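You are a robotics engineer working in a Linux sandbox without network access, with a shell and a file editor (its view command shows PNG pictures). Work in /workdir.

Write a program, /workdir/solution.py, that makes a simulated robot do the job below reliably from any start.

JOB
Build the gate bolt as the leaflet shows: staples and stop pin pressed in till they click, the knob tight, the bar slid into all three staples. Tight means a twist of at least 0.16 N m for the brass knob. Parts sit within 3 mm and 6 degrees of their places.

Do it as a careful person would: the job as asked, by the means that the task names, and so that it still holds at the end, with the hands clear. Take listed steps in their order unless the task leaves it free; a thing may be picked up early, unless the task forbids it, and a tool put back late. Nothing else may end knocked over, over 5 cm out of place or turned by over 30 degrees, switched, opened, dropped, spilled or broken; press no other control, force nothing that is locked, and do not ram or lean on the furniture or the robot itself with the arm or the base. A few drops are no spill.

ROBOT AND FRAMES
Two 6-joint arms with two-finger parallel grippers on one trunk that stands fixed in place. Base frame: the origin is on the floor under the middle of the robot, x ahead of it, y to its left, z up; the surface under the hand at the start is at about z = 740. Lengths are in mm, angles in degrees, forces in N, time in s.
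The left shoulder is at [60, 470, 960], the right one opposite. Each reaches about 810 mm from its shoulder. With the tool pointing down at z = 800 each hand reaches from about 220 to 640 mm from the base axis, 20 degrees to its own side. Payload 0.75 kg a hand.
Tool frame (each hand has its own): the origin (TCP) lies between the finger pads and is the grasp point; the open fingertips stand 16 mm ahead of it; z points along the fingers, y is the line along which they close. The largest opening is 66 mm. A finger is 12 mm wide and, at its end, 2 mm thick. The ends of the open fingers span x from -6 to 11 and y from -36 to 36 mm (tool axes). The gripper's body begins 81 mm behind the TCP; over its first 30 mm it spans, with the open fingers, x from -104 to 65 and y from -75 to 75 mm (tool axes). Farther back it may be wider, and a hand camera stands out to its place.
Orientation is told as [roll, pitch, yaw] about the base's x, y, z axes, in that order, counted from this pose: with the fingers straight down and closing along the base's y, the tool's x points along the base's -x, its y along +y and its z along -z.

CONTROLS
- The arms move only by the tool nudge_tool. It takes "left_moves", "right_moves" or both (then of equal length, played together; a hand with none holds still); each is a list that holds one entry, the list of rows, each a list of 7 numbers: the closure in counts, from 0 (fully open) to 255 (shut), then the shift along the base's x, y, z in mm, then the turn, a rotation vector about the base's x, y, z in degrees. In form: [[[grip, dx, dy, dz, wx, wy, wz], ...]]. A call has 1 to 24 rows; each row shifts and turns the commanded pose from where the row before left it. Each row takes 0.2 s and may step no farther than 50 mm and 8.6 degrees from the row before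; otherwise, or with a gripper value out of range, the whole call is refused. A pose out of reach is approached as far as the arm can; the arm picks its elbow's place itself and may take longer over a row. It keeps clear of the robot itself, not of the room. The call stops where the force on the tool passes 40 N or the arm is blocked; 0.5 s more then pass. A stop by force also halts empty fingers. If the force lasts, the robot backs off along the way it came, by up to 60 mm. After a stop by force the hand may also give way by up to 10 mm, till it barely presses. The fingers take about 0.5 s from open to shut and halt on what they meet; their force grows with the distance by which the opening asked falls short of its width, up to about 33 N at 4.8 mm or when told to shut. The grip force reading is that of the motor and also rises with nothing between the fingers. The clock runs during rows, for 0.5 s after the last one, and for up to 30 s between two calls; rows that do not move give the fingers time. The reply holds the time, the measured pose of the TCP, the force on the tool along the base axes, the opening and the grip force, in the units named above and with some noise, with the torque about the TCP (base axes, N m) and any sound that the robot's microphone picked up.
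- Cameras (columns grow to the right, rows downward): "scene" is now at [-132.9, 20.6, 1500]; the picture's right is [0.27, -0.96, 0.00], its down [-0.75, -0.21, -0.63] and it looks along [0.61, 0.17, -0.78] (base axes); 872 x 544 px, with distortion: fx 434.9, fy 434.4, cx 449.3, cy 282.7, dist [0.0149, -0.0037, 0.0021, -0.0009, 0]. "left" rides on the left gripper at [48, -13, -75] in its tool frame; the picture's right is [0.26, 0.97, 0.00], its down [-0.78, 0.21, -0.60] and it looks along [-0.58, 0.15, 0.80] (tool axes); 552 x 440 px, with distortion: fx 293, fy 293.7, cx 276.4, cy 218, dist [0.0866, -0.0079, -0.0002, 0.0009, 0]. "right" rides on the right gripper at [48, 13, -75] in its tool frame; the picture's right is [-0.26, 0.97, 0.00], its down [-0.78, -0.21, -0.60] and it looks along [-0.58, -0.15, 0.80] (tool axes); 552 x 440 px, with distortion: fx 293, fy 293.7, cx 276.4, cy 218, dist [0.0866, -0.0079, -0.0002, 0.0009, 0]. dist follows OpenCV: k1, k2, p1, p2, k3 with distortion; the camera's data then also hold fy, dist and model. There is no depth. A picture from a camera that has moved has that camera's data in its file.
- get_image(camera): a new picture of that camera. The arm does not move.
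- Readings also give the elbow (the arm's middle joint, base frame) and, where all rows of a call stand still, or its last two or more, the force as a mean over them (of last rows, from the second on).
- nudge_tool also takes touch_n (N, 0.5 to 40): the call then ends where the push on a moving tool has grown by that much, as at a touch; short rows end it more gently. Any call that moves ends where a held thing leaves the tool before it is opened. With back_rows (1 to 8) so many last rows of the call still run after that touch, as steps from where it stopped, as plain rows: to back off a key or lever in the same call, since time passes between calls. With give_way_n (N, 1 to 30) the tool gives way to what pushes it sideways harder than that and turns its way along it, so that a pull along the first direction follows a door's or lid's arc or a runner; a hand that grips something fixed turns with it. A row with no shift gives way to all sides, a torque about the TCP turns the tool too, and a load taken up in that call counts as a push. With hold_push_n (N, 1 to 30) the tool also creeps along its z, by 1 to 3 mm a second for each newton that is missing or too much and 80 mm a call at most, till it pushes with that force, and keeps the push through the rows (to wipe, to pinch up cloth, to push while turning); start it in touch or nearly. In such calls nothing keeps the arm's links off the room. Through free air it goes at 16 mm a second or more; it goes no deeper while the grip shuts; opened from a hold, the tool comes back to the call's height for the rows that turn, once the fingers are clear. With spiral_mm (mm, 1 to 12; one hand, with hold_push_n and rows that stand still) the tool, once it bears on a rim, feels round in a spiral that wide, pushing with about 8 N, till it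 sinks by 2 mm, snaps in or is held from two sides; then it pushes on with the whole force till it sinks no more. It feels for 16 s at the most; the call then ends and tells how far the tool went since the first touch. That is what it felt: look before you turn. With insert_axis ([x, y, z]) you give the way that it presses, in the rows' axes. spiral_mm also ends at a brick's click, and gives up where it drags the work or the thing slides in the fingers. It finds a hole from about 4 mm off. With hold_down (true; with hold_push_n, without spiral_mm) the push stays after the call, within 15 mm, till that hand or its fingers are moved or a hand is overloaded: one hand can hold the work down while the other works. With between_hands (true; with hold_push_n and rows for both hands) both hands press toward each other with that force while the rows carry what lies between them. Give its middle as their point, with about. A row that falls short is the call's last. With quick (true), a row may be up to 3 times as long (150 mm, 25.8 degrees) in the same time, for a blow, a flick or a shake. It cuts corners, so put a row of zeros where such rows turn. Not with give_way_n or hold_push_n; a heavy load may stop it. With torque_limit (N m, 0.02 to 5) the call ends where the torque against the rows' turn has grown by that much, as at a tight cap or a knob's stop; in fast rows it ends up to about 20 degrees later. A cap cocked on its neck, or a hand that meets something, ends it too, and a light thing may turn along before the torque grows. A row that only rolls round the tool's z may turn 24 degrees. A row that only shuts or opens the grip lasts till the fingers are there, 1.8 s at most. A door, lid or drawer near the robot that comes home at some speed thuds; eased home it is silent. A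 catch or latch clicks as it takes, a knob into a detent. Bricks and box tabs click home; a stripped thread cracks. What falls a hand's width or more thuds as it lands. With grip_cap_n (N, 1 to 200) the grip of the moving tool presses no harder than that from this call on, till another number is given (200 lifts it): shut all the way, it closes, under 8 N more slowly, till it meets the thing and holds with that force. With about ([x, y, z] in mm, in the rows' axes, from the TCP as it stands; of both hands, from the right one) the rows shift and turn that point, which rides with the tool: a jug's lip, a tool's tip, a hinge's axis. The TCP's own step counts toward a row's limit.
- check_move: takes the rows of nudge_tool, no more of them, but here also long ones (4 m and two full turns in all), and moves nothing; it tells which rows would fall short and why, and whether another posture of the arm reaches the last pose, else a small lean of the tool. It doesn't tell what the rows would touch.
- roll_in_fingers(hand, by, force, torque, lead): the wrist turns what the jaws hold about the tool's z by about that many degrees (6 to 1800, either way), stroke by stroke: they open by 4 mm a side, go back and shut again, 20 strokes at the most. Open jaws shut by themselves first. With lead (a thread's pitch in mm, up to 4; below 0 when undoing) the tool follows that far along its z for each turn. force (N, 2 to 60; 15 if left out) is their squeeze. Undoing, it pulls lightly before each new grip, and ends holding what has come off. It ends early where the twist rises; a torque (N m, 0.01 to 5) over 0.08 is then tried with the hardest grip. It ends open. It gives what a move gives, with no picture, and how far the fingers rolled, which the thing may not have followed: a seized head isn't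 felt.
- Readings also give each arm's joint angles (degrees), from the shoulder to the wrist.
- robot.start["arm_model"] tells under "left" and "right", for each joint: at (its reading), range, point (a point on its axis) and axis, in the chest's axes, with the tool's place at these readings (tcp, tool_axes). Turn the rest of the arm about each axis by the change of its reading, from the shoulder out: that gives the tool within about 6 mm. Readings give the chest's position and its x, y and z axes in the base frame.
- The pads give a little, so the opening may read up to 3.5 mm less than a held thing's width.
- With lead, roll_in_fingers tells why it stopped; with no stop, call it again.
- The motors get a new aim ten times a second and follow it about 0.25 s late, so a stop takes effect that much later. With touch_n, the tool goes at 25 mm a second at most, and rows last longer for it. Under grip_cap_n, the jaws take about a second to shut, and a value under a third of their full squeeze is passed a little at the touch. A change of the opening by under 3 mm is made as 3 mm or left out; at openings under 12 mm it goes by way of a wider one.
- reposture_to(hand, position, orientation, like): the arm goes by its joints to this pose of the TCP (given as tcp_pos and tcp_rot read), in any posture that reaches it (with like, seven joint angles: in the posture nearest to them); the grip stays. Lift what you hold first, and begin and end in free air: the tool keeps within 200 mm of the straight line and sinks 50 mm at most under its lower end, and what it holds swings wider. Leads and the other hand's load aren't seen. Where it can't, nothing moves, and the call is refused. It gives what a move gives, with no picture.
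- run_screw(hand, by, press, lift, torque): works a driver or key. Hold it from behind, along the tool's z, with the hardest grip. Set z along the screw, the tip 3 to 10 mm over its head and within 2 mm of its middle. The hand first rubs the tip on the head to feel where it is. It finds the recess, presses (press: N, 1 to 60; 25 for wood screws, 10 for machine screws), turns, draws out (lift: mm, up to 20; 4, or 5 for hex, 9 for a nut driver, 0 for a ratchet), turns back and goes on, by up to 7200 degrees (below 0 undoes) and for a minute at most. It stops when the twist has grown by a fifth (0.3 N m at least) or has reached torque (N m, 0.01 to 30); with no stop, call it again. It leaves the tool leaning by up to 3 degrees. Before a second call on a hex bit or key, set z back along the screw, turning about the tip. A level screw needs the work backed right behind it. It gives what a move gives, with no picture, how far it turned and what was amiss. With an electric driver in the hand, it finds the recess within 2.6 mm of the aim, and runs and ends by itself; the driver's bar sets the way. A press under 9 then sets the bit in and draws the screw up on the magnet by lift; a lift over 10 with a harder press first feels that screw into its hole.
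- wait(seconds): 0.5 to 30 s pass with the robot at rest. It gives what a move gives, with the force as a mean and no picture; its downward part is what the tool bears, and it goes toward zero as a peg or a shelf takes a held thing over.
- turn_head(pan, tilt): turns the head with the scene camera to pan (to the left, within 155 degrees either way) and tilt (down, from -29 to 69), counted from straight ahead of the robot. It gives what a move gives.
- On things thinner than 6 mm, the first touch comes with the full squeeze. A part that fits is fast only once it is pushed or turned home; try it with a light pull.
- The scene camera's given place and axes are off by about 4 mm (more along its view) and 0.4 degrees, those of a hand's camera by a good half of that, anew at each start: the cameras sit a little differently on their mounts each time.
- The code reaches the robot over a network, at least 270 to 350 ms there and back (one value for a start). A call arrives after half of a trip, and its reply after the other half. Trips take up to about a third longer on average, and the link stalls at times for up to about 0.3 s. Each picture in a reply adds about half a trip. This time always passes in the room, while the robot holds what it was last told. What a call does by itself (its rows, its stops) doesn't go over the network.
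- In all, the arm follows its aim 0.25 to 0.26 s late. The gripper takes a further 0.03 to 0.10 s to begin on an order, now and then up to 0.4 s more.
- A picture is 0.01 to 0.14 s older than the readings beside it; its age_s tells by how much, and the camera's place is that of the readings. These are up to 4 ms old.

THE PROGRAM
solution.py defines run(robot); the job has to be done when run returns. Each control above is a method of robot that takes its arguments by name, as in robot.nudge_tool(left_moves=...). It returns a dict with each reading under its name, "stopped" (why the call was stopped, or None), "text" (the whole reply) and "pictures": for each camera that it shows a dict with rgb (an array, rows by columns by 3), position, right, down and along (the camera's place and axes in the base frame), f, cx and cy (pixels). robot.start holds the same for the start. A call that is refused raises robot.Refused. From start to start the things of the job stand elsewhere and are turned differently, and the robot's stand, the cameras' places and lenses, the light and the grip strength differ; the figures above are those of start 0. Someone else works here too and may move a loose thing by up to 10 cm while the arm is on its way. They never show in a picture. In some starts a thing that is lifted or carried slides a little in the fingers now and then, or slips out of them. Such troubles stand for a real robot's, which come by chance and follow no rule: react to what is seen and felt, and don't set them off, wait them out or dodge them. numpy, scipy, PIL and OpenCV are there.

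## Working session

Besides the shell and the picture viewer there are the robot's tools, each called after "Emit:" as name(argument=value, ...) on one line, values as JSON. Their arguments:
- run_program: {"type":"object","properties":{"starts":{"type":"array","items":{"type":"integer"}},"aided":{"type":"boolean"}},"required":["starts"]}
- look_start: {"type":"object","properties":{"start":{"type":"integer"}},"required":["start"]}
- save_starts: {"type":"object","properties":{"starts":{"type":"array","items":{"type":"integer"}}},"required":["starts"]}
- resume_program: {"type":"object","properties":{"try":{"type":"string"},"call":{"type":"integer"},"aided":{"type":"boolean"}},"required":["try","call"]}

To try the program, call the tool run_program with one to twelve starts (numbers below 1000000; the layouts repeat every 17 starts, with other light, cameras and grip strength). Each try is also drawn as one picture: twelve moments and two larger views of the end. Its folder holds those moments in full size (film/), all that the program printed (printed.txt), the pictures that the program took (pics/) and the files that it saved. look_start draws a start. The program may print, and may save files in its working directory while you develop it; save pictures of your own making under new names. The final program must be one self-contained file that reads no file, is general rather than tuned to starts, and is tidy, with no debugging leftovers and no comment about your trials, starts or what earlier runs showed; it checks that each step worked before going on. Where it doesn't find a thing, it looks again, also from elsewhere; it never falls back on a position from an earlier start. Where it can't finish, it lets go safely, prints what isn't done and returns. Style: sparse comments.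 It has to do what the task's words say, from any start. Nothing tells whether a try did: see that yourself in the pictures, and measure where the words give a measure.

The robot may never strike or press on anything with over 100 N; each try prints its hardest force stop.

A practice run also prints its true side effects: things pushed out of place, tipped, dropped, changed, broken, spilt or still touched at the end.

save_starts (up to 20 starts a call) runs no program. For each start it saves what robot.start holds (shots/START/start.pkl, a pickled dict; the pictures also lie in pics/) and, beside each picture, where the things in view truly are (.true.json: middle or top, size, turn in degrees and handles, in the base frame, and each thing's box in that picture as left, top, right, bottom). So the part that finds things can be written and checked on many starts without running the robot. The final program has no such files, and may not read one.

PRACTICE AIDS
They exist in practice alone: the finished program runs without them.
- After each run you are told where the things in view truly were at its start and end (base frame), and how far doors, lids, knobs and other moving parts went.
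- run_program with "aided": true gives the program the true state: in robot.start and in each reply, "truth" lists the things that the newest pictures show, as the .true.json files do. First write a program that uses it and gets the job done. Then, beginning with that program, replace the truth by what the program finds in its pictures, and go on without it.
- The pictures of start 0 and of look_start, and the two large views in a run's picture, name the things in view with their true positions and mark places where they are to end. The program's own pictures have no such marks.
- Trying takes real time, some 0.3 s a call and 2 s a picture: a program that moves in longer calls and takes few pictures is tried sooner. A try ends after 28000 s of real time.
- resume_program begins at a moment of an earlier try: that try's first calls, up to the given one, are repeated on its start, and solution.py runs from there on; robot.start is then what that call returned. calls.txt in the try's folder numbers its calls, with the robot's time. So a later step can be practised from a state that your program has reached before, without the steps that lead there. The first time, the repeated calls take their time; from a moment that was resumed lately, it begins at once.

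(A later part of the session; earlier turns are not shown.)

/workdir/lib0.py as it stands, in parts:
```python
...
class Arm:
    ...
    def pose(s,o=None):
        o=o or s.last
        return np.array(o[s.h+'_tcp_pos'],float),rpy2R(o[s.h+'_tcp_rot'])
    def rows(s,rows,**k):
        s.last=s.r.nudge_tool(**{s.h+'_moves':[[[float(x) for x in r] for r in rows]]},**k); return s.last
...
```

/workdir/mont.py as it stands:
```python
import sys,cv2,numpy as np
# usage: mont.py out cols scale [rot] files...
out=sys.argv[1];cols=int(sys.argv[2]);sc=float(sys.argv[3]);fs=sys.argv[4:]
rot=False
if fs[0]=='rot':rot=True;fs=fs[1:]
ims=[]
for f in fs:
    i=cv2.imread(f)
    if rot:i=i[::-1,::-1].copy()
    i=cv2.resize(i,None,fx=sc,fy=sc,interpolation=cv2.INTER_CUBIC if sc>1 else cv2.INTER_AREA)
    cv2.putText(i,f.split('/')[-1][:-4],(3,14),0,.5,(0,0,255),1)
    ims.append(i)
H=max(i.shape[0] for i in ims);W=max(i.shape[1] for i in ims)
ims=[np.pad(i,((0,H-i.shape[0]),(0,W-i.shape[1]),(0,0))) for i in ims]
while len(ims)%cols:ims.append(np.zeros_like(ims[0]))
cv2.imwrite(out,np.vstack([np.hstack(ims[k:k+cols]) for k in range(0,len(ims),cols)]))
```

View /workdir/v/a.png

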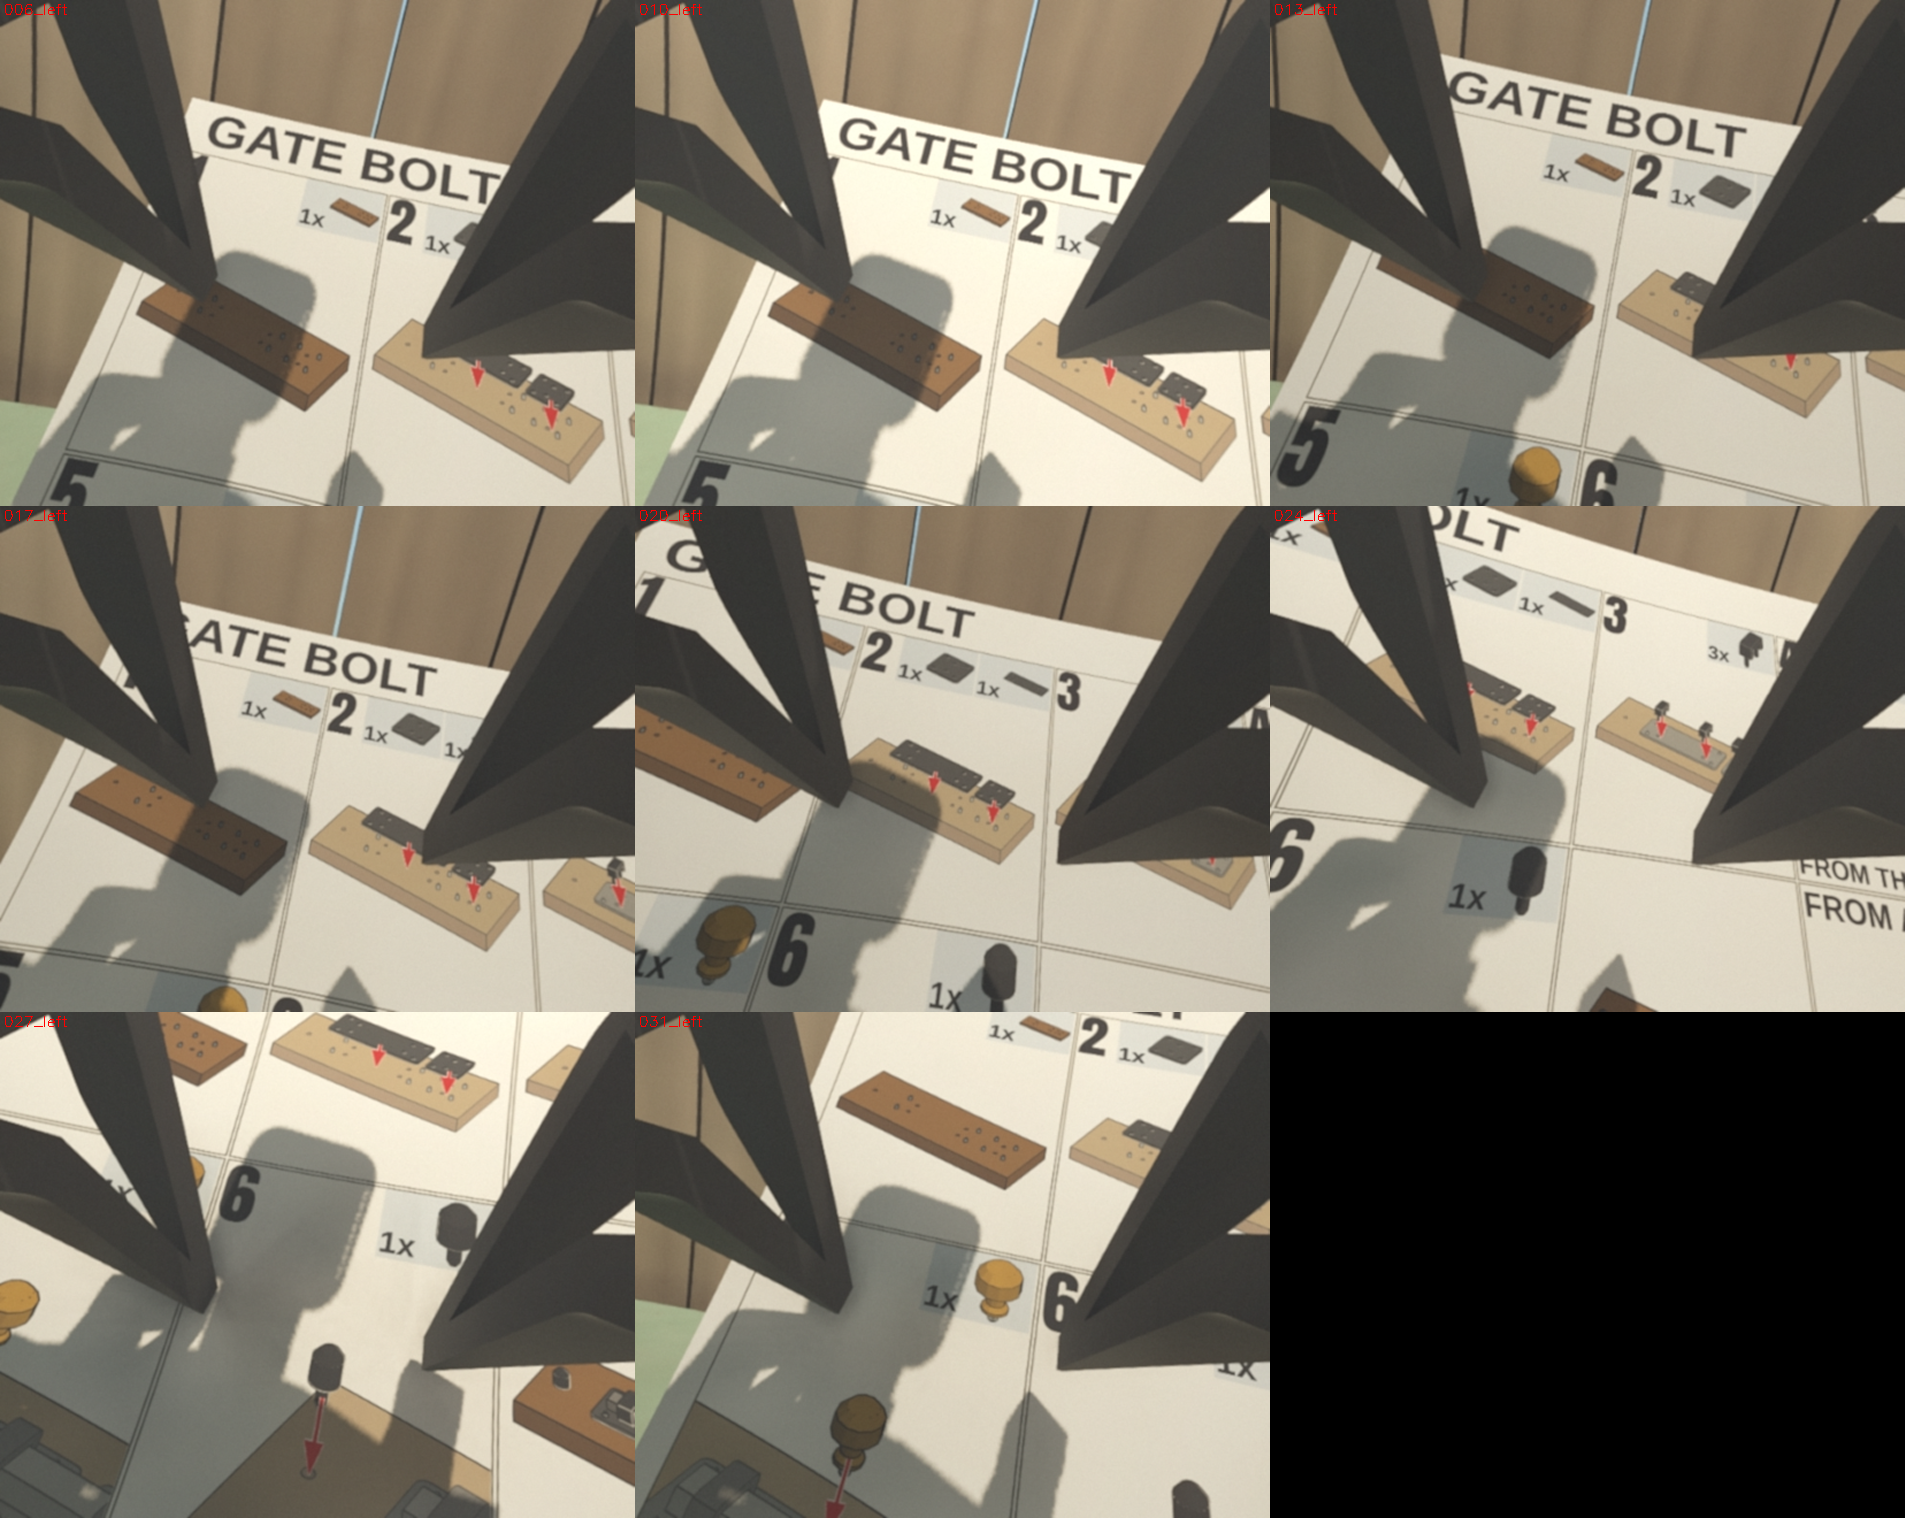

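View /workdir/v/b.png

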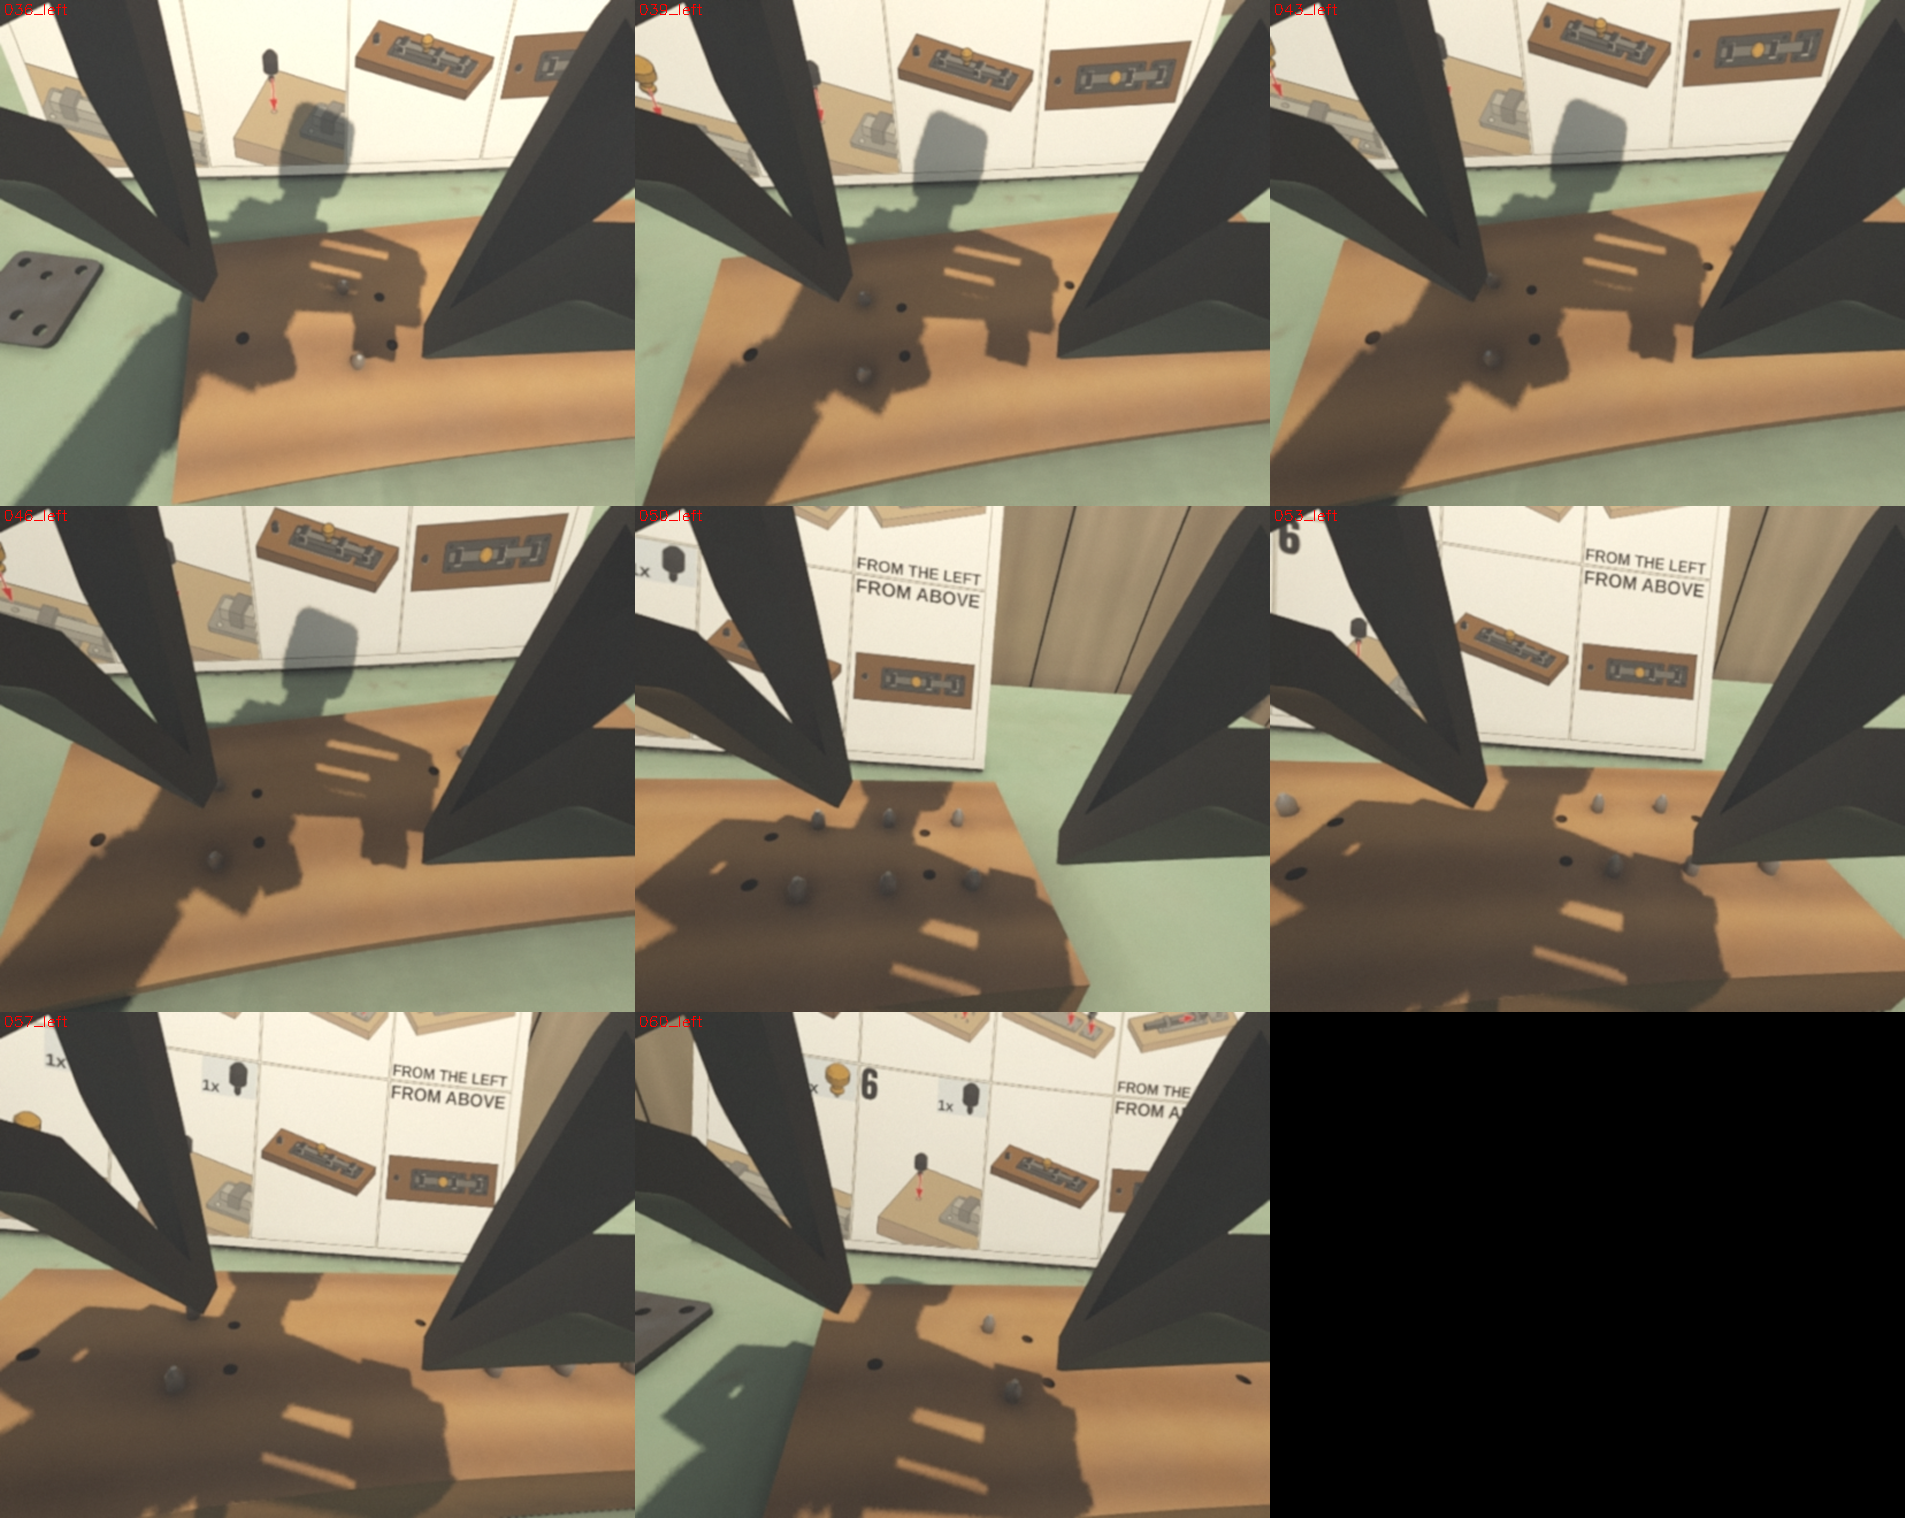

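```bash
cd /workdir; cat > crop.py <<'E'
import sys,cv2,numpy as np
# crop.py out cols scale x0 y0 x1 y1 files  (rotated 180 view coordinates)
out=sys.argv[1];cols=int(sys.argv[2]);sc=float(sys.argv[3]);x0,y0,x1,y1=map(int,sys.argv[4:8]);fs=sys.argv[8:]
ims=[]
for f in fs:
    i=cv2.imread(f)
    if 'scene' not in f:i=i[::-1,::-1]
    i=i[y0:y1,x0:x1].copy()
    i=(255*(i/255.)**.7).astype(np.uint8)
    i=cv2.resize(i,None,fx=sc,fy=sc,interpolation=cv2.INTER_CUBIC if sc>1 else cv2.INTER_AREA)
    cv2.putText(i,f.split('/')[-1][:-4],(3,14),0,.5,(0,0,255),1)
    ims.append(i)
while len(ims)%cols:ims.append(np.zeros_like(ims[0]))
cv2.imwrite(out,np.vstack([np.hstack(ims[k:k+cols]) for k in range(0,len(ims),cols)]))
E
F=($(ls runs/004_start3/pics/*.png | grep -v /000_)); python3 mont.py v/a.png 3 1 rot ${F[@]:16:6};python3 crop.py v/b.png 4 2 170 230 390 420 ${F[@]:22:8} ${F[@]:34:2}
```

```text
(no output)
```

View /workdir/v/a.png

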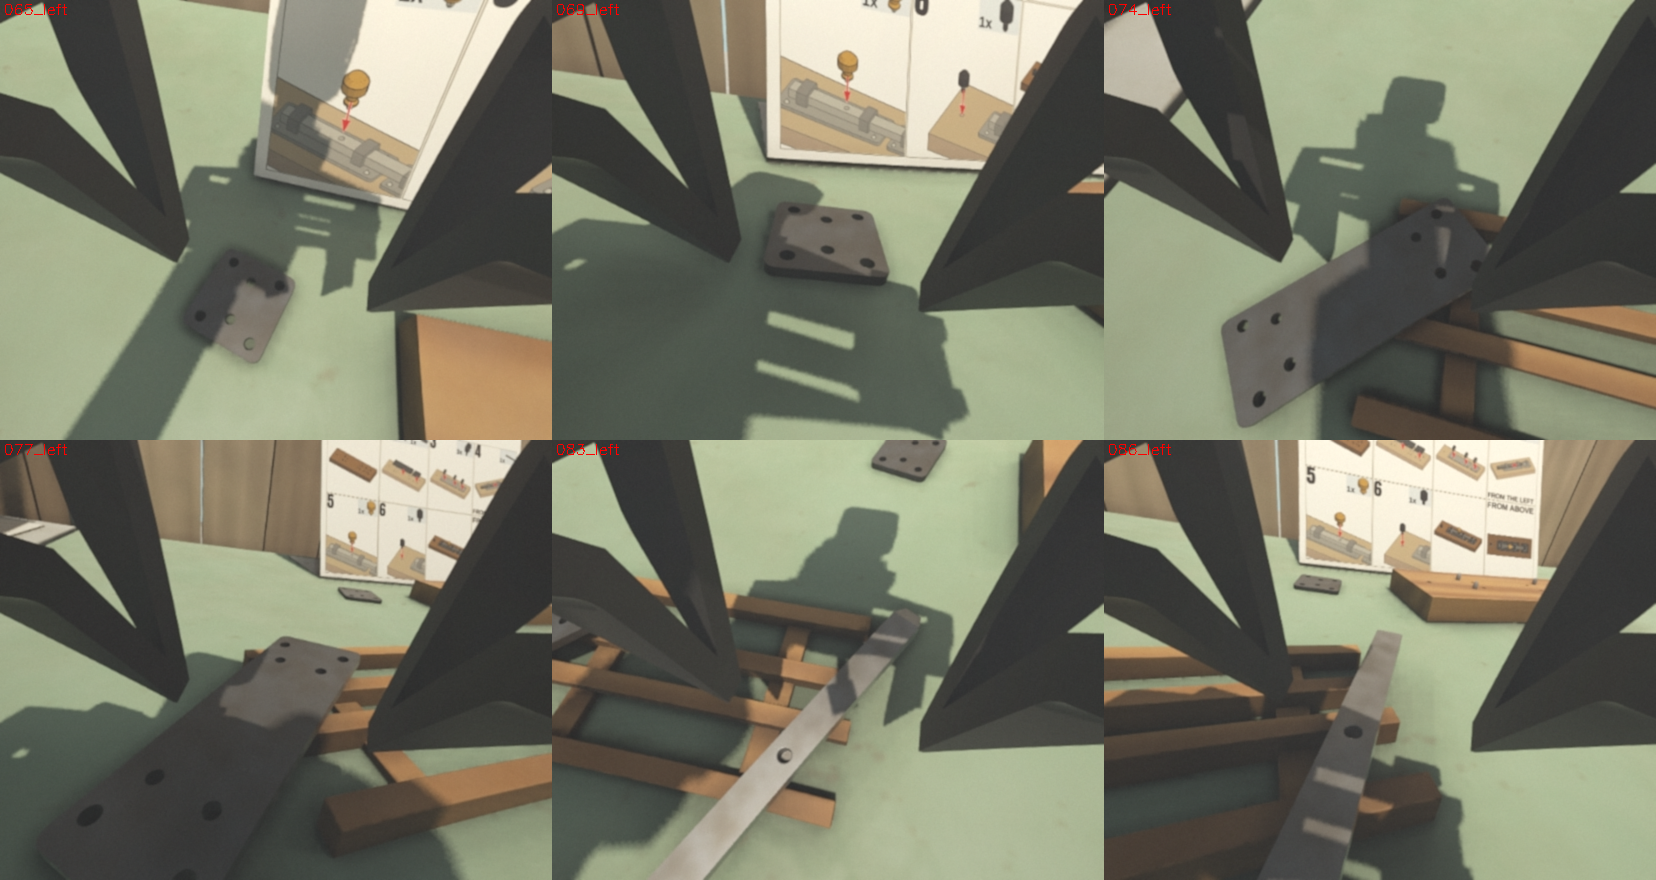

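View /workdir/v/b.png

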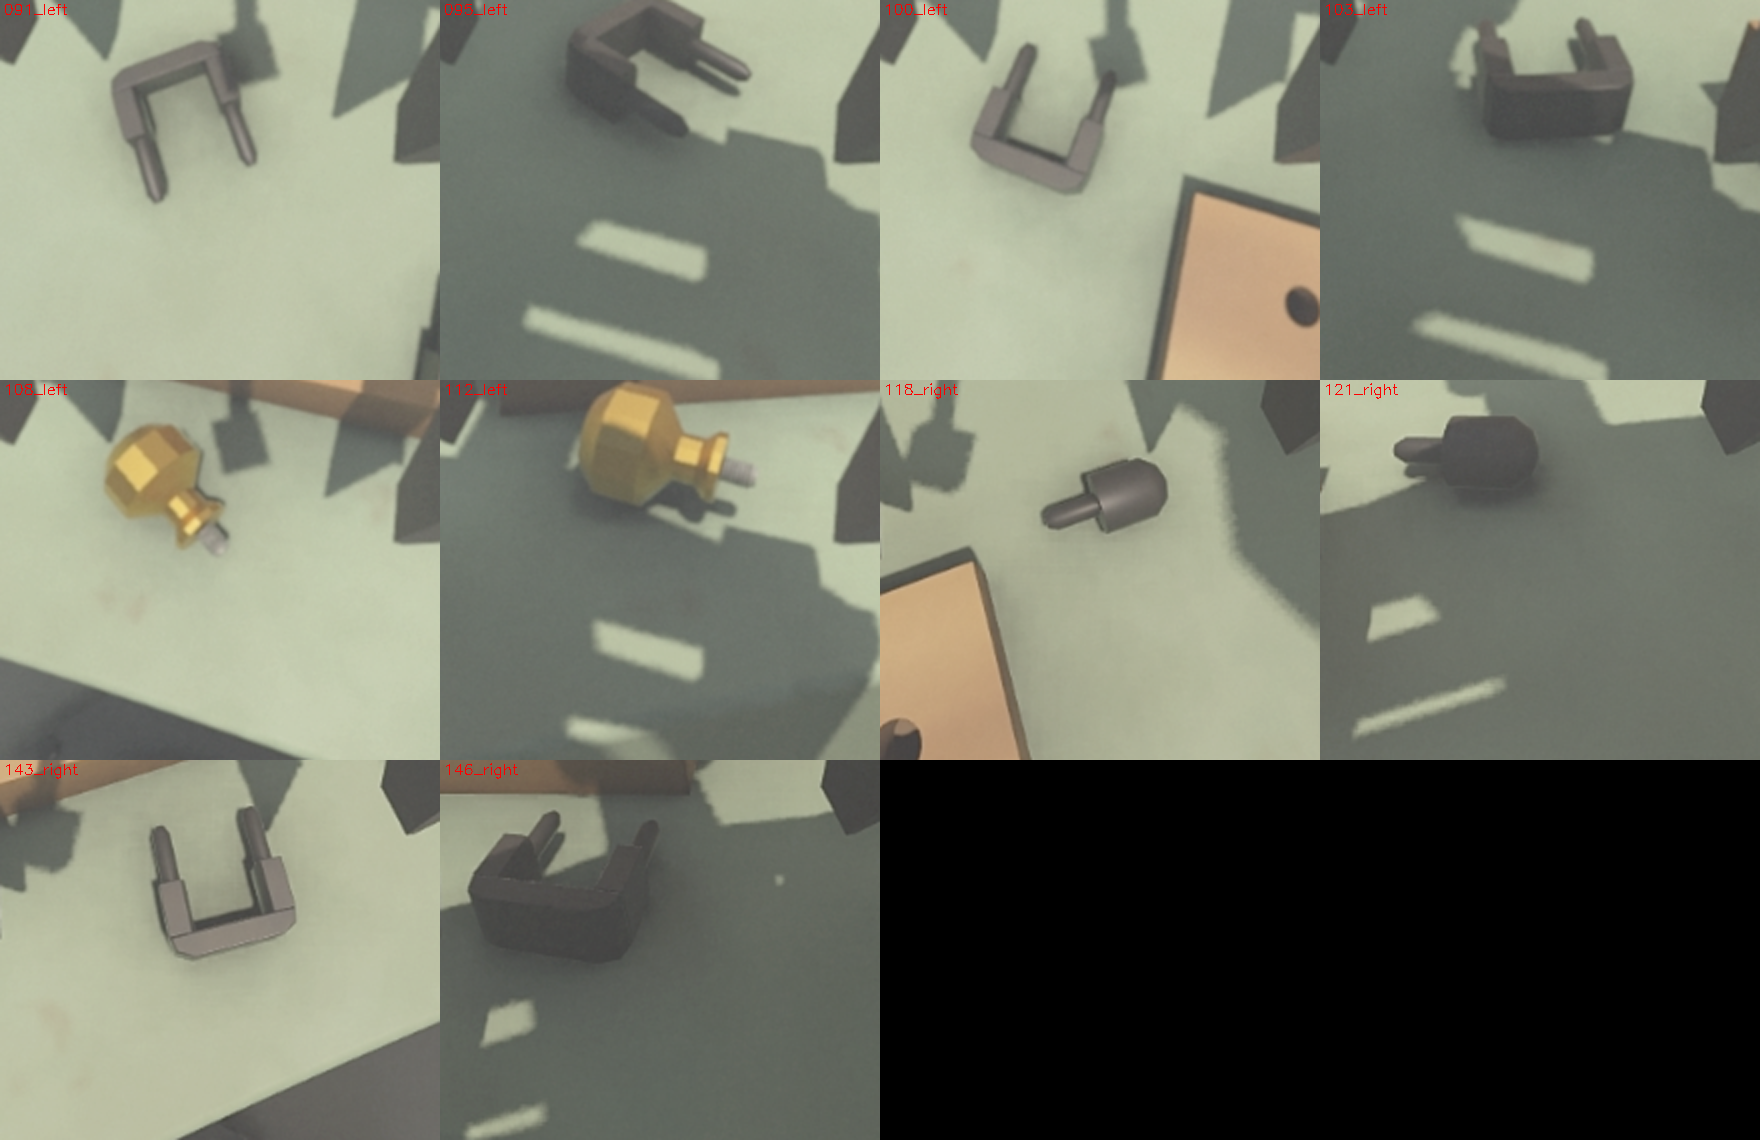

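```bash
cd /workdir; F=($(ls runs/004_start3/pics/*.png | grep -v /000_)); python3 mont.py v/a.png 4 .8 rot ${F[@]:30:4}; python3 - <<'E'
import cv2,numpy as np
def c(f,x0,y0,x1,y1,s):
    i=cv2.imread(f)[::-1,::-1][y0:y1,x0:x1]
    return cv2.resize(i,(800,int(800*(y1-y0)/(x1-x0))),interpolation=cv2.INTER_CUBIC)
a=c('runs/003_start3/pics/016_left.png',320,95,460,195,5)
b=c('runs/004_start3/pics/043_left.png',350,0,504,110,5)
d=c('runs/004_start3/pics/043_left.png',215,0,369,110,5)
e=c('runs/004_start3/pics/069_left.png',220,60,374,170,5)
cv2.imwrite('v/b.png',np.vstack([np.hstack([a,b]),np.hstack([d,e])]))
E
```

```text
(no output)
```

View /workdir/v/a.png

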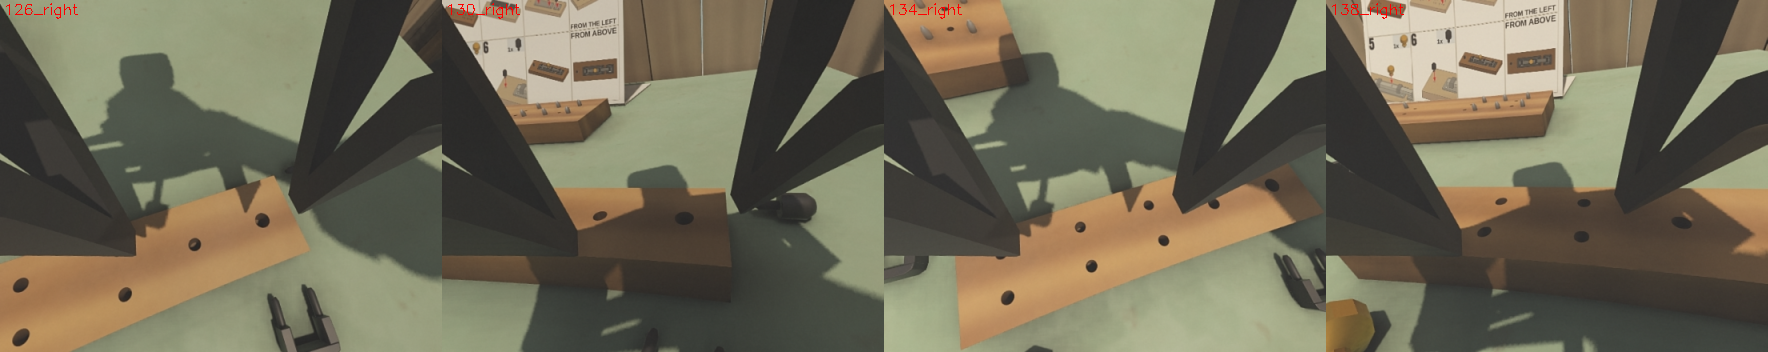

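View /workdir/v/b.png

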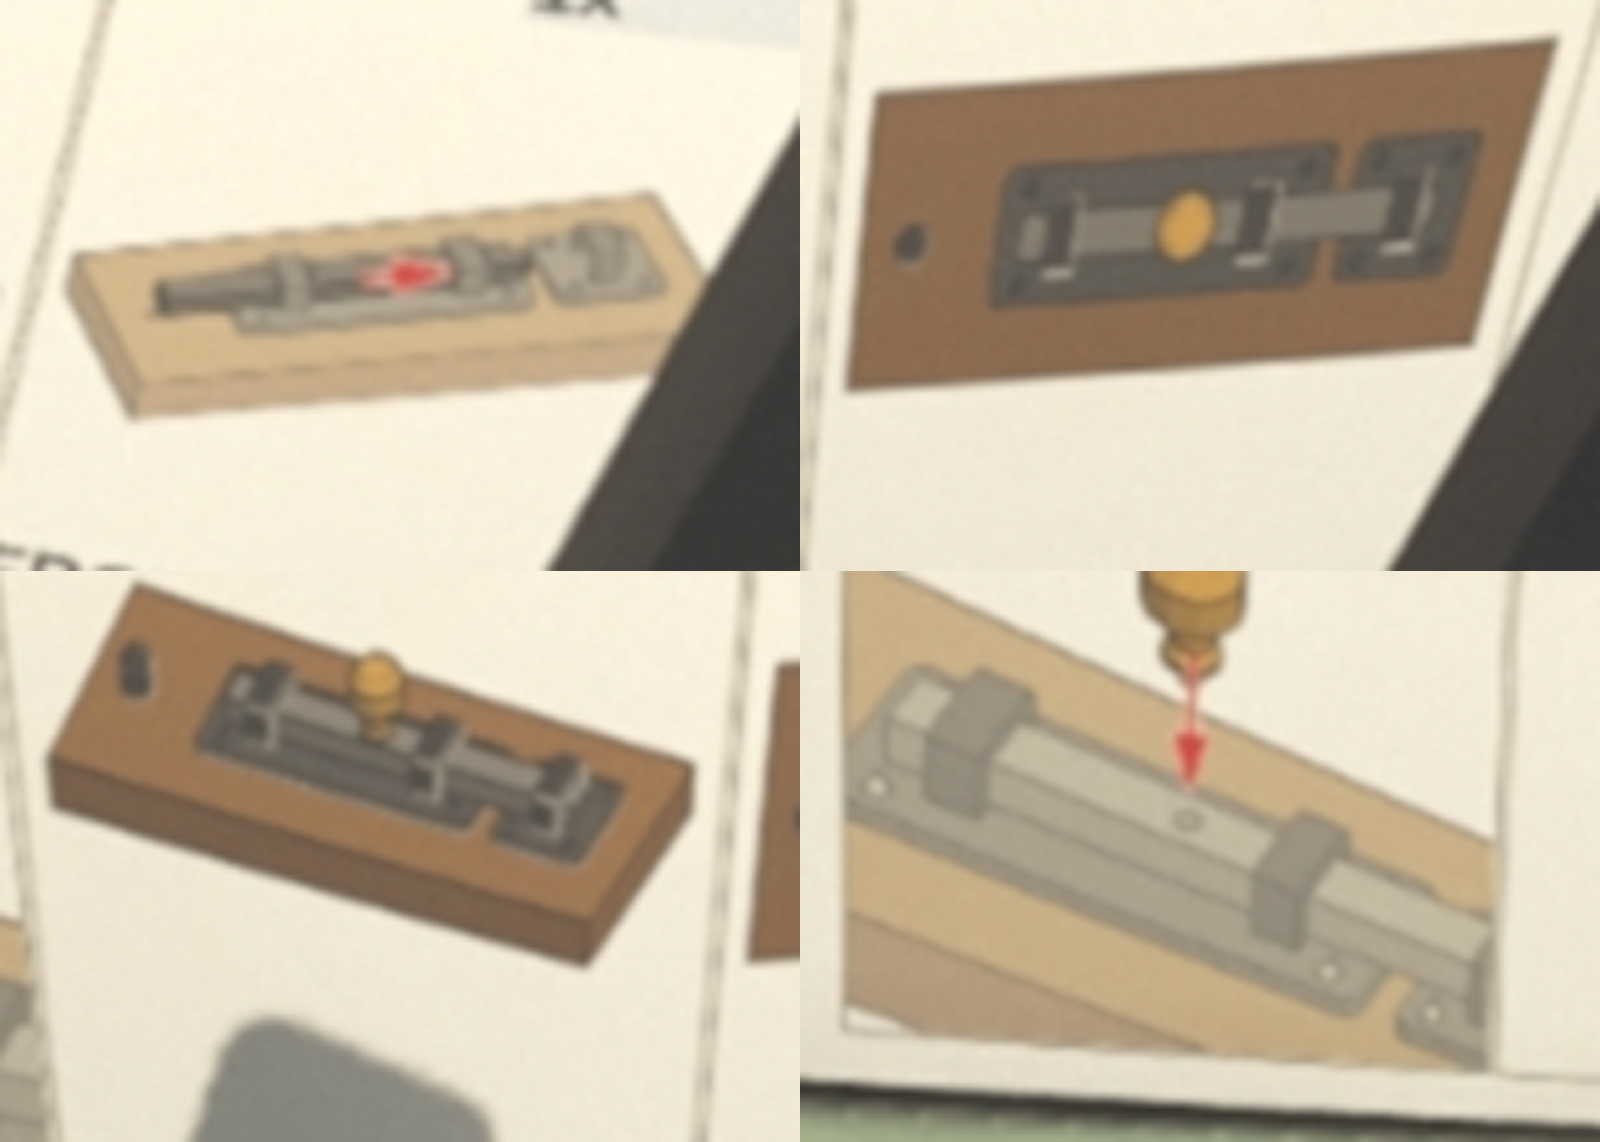

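```bash
cd /workdir
cat > kin.py <<'E'
import numpy as np
from scipy.spatial.transform import Rotation as Rot
R0=np.diag([-1.,1,-1])
def rpy2R(r): return Rot.from_euler('xyz',r,degrees=True).as_matrix()@R0
def R2rpy(R): return Rot.from_matrix(R@R0).as_euler('xyz',degrees=True)
def rv(v): return Rot.from_rotvec(np.radians(v)).as_matrix()
def vr(R): return np.degrees(Rot.from_matrix(R).as_rotvec())
SG={'left':-1,'right':1}
def Rx(a): return rv([a,0,0])
def Ry(a): return rv([0,a,0])
def Rz(a): return rv([0,0,a])
T0=np.array([[0,0,1],[0,1,0],[-1,0,0.]])
LW=199.7
def fk(h,q,full=False):
    s=SG[h];S=np.array([60,-470.*s,960])
    A=Rz(s*q[0]);B=A@Ry(q[1]);E=S+B@[60,0,300]
    C=B@Ry(q[2]-90);W=E+C@[300,0,0]
    D=C@Rx(s*q[3]);F=D@Ry(q[4]);G=F@Rx(s*q[5])
    p=W+G@[LW,0,0]
    if full: return p,G@T0,[(S,s*A[:,2]),(S,B[:,1]),(E,C[:,1]),(W,s*C[:,0]),(W,D[:,1]),(W,s*G[:,0])]
    return p,G@T0
def ik(h,p,R):
    s=SG[h];S=np.array([60,-470.*s,960]);W=p-LW*R[:,2]-S
    q1=np.degrees(np.arctan2(W[1],W[0]));r=np.hypot(W[0],W[1]);d=np.linalg.norm(W);U=np.hypot(60,300)
    if d>U+300:return None
    a=np.degrees(np.arccos((U*U+d*d-300**2)/(2*U*d)));g=np.degrees(np.arccos((U*U+300**2-d*d)/(2*U*300)))
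    off=np.degrees(np.arctan2(60,300))
    q2=90-np.degrees(np.arctan2(W[2],r))-a-off;q3=180-g+off
    M=(Rz(q1)@Ry(q2+q3-90)).T@R@T0.T
    e=Rot.from_matrix(M).as_euler('XYX',degrees=True)
    return np.array([s*q1,q2,q3,s*e[0],e[1],s*e[2]])
def jac(h,q):
    p,R,ax=fk(h,q,True)
    return np.array([[*np.cross(a,p-o)*np.pi/180,*a] for o,a in ax]).T
E
python3 -c "
from kin import *
import pickle
for s in (0,5):
  d=pickle.load(open(f'shots/{s}/start.pkl','rb'))
  for h in SG:
    q=np.delete(d[h+'_joint angles'],2);p,R=fk(h,q);print(p,R2rpy(R),d[h+'_tcp_pos'],d[h+'_tcp_rot'],q,ik(h,np.array(d[h+'_tcp_pos']),rpy2R(d[h+'_tcp_rot'])))
"
cat > solution.py <<'E'
import sys,os
sys.path.insert(0,'/workdir')
from lib0 import *
import kin
def run(robot):
    log=[]
    for h,sy in (('left',1),('right',-1)):
        L=Arm(robot,h)
        pc,Rc=L.pose()
        def step(d,w=(0,0,0),n=1,still=0,tag=''):
            nonlocal pc,Rc
            d=np.array(d,float);w=np.array(w,float)
            o=L.rows([[0,*(d/n),*(w/n)]]*n+[[0]*7]*still)
            pc=pc+d;Rc=rv(w)@Rc
            log.append((h,tag,pc.copy(),Rc.copy(),o))
        print(robot.check_move(**{h+'_moves':[[[0,0,0,-10,0,0,0]]]}))
        for P,r in (([450,200*sy,850],[0,0,0]),([470,0,850],[-45*sy,0,0]),([330,380*sy,860],[0,0,40])):
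            step(P-pc,vr(rpy2R(r)@Rc.T),12,tag='go')
            for k in range(3): step([0,0,0],tag='rest')
            for ax in range(6):
                for sg,m in ((1,8),(-1,16),(1,8)):
                    for k in range(m):
                        v=np.zeros(6);v[ax]=sg*(1.5 if ax<3 else .5)
                        step(v[:3],v[3:],tag='ax%d'%ax)
        rng=np.random.default_rng(1)
        for k in range(60):
            P=np.array([430,200*sy,880])+rng.uniform(-1,1,3)*[60,80,40];r=rng.uniform(-1,1,3)*[15,15,30]
            step(P-pc,vr(rpy2R(r)@Rc.T),12,tag='rand')
        step(np.array([300,400*sy,1000])-pc,n=12)
    pickle.dump(log,open('log.pkl','wb'))
E
```

```text
[ 315.01483645  162.83314482 1085.39121777] [ 0.99883881  0.83210046 -0.09274667] [314.5, 163.1, 1085.4] [1.0, 0.8, -0.1] [50.3  9.  73.7  0.  98.6 50.2] [ 5.03447326e+01  8.87405390e+00  7.38687721e+01 -2.48396857e-02
  9.85375371e+01  5.02343379e+01]
[ 337.52711601  -99.78821624 1015.28433037] [-1.05314956  0.92788562  0.39234459] [337.8, -100.5, 1015.3] [-1.1, 0.9, 0.3] [53.1 21.9 68.3  0.1 91.2 52.7] [5.30414680e+01 2.18253533e+01 6.84135970e+01 5.02570436e-02
 9.11813930e+01 5.27332415e+01]
[ 264.6894782   117.61800166 1064.14877424] [ 1.07081973  0.74387605 -0.20063381] [264.8, 118.0, 1064.5] [1.0, 0.6, -0.1] [59.8 10.3 76.   0.1 95.  59.6] [5.98017654e+01 1.01517018e+01 7.61347316e+01 1.35319284e-02
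 9.48796633e+01 5.96975431e+01]
[ 336.4278866  -104.4968165   979.93670938] [-0.95334897  0.72881738  0.29393635] [336.2, -104.8, 979.8] [-1.0, 0.7, 0.3] [52.9 21.3 76.   0.  83.9 52.6] [ 5.29220517e+01  2.12397608e+01  7.61202086e+01 -5.11775758e-02
  8.38596073e+01  5.26219586e+01]
```

Emit:
run_program(starts=[3])

```text
start 3: the program ran to its end; ended at 1658 s after 1300 calls; force stops 0; side effects: none; picture: runs/005_start3/film.png
truly, at the start (base frame, mm): oak show board middle [587.0, 124.0, 758.0], turned -87.0 degrees; back plate middle [360.0, 586.0, 755.0], turned 135.0 degrees; keeper plate middle [626.0, 372.0, 742.0], turned -104.0 degrees; slide bar middle [358.0, 379.0, 760.0], turned -25.0 degrees; guide staple middle [445.0, 164.0, 747.0], turned -145.0 degrees; guide staple middle [305.0, -180.0, 747.0], turned -6.0 degrees; guide staple middle [409.0, 81.0, 747.0], turned -5.0 degrees; brass knob middle [304.0, 4.0, 753.0], turned -123.0 degrees; stop pin middle [403.0, -235.0, 748.0], turned -90.0 degrees; staple rack middle [370.0, -80.0, 752.0], turned -90.0 degrees; plate rest middle [373.0, 467.0, 747.0], turned -87.0 degrees
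truly, at the end (base frame, mm): oak show board middle [587.0, 124.0, 758.0], turned -87.0 degrees; back plate middle [360.0, 586.0, 755.0], turned 135.0 degrees; keeper plate middle [626.0, 372.0, 742.0], turned -104.0 degrees; slide bar middle [358.0, 379.0, 760.0], turned -25.0 degrees; guide staple middle [445.0, 164.0, 747.0], turned -145.0 degrees; guide staple middle [305.0, -180.0, 747.0], turned -6.0 degrees; guide staple middle [409.0, 81.0, 747.0], turned -5.0 degrees; brass knob middle [304.0, 4.0, 753.0], turned -123.0 degrees; stop pin middle [403.0, -235.0, 748.0], turned -90.0 degrees; plate rest middle [373.0, 467.0, 747.0], turned -87.0 degrees; staple rack middle [370.0, -80.0, 752.0], turned -90.0 degrees
{'stopped': None, 'text': 'every row is in reach', 'every row is in reach': '', 'pictures': {}}
{'stopped': None, 'text': 'every row is in reach', 'every row is in reach': '', 'pictures': {}}
```

```bash
cd /workdir; cat > plot.py <<'E'
import cv2,numpy as np
COL=[(0,0,220),(0,150,0),(220,0,0),(0,140,220),(180,0,180),(0,0,0),(150,150,0)]
def panel(series,title='',W=900,H=220,dots=False):
    im=np.full((H,W,3),255,np.uint8)
    ss=[(np.arange(len(s)),np.array(s)) if not isinstance(s,tuple) else (np.array(s[0]),np.array(s[1])) for s in series]
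    X=np.concatenate([s[0] for s in ss]);Y=np.concatenate([s[1] for s in ss])
    x0,x1,y0,y1=X.min(),X.max()+1e-9,Y.min(),Y.max()+1e-9
    f=lambda x,y:np.c_[50+(x-x0)/(x1-x0)*(W-60),H-15-(y-y0)/(y1-y0)*(H-30)].astype(np.int32)
    for t in np.linspace(y0,y1,5):
        p=f(np.array([x0,x1]),np.array([t,t]));cv2.line(im,p[0],p[1],(225,)*3);cv2.putText(im,'%.2f'%t,(0,p[0][1]+4),0,.38,(0,0,0))
    for t in np.linspace(x0,x1,6)[:-1]:
        p=f(np.array([t]),np.array([y0]));cv2.putText(im,'%.1f'%t,(p[0][0],H-2),0,.35,(0,0,0))
    for k,(x,y) in enumerate(ss):
        if dots:
            for p in f(x,y):cv2.circle(im,p,2,COL[k%7],-1)
        else:cv2.polylines(im,[f(x,y)],False,COL[k%7])
    cv2.putText(im,title,(60,12),0,.45,(0,0,0));return im
def grid(ps,cols,out):
    while len(ps)%cols:ps.append(np.full_like(ps[0],255))
    cv2.imwrite(out,np.vstack([np.hstack(ps[k:k+cols]) for k in range(0,len(ps),cols)]))
E
python3 - <<'E'
import pickle,numpy as np
from kin import *
from plot import *
log=pickle.load(open('runs/005_start3/log.pkl','rb'))
L=[l for l in log if l[0]=='left']
h='left'
qc=np.array([ik(h,l[2],l[3]) for l in L]);qm=np.array([ik(h,np.array(l[4][h+'_tcp_pos']),rpy2R(l[4][h+'_tcp_rot'])) for l in L])
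ps=[]
for j in range(6):
    ps.append(panel([qc[:196,j],qm[:196,j]],'q%d cmd red meas green'%j,H=170))
    ps.append(panel([qm[:,j]-qc[:,j]],'err',H=170))
grid(ps,2,'v/a.png')
E
```

```text
(no output)
```

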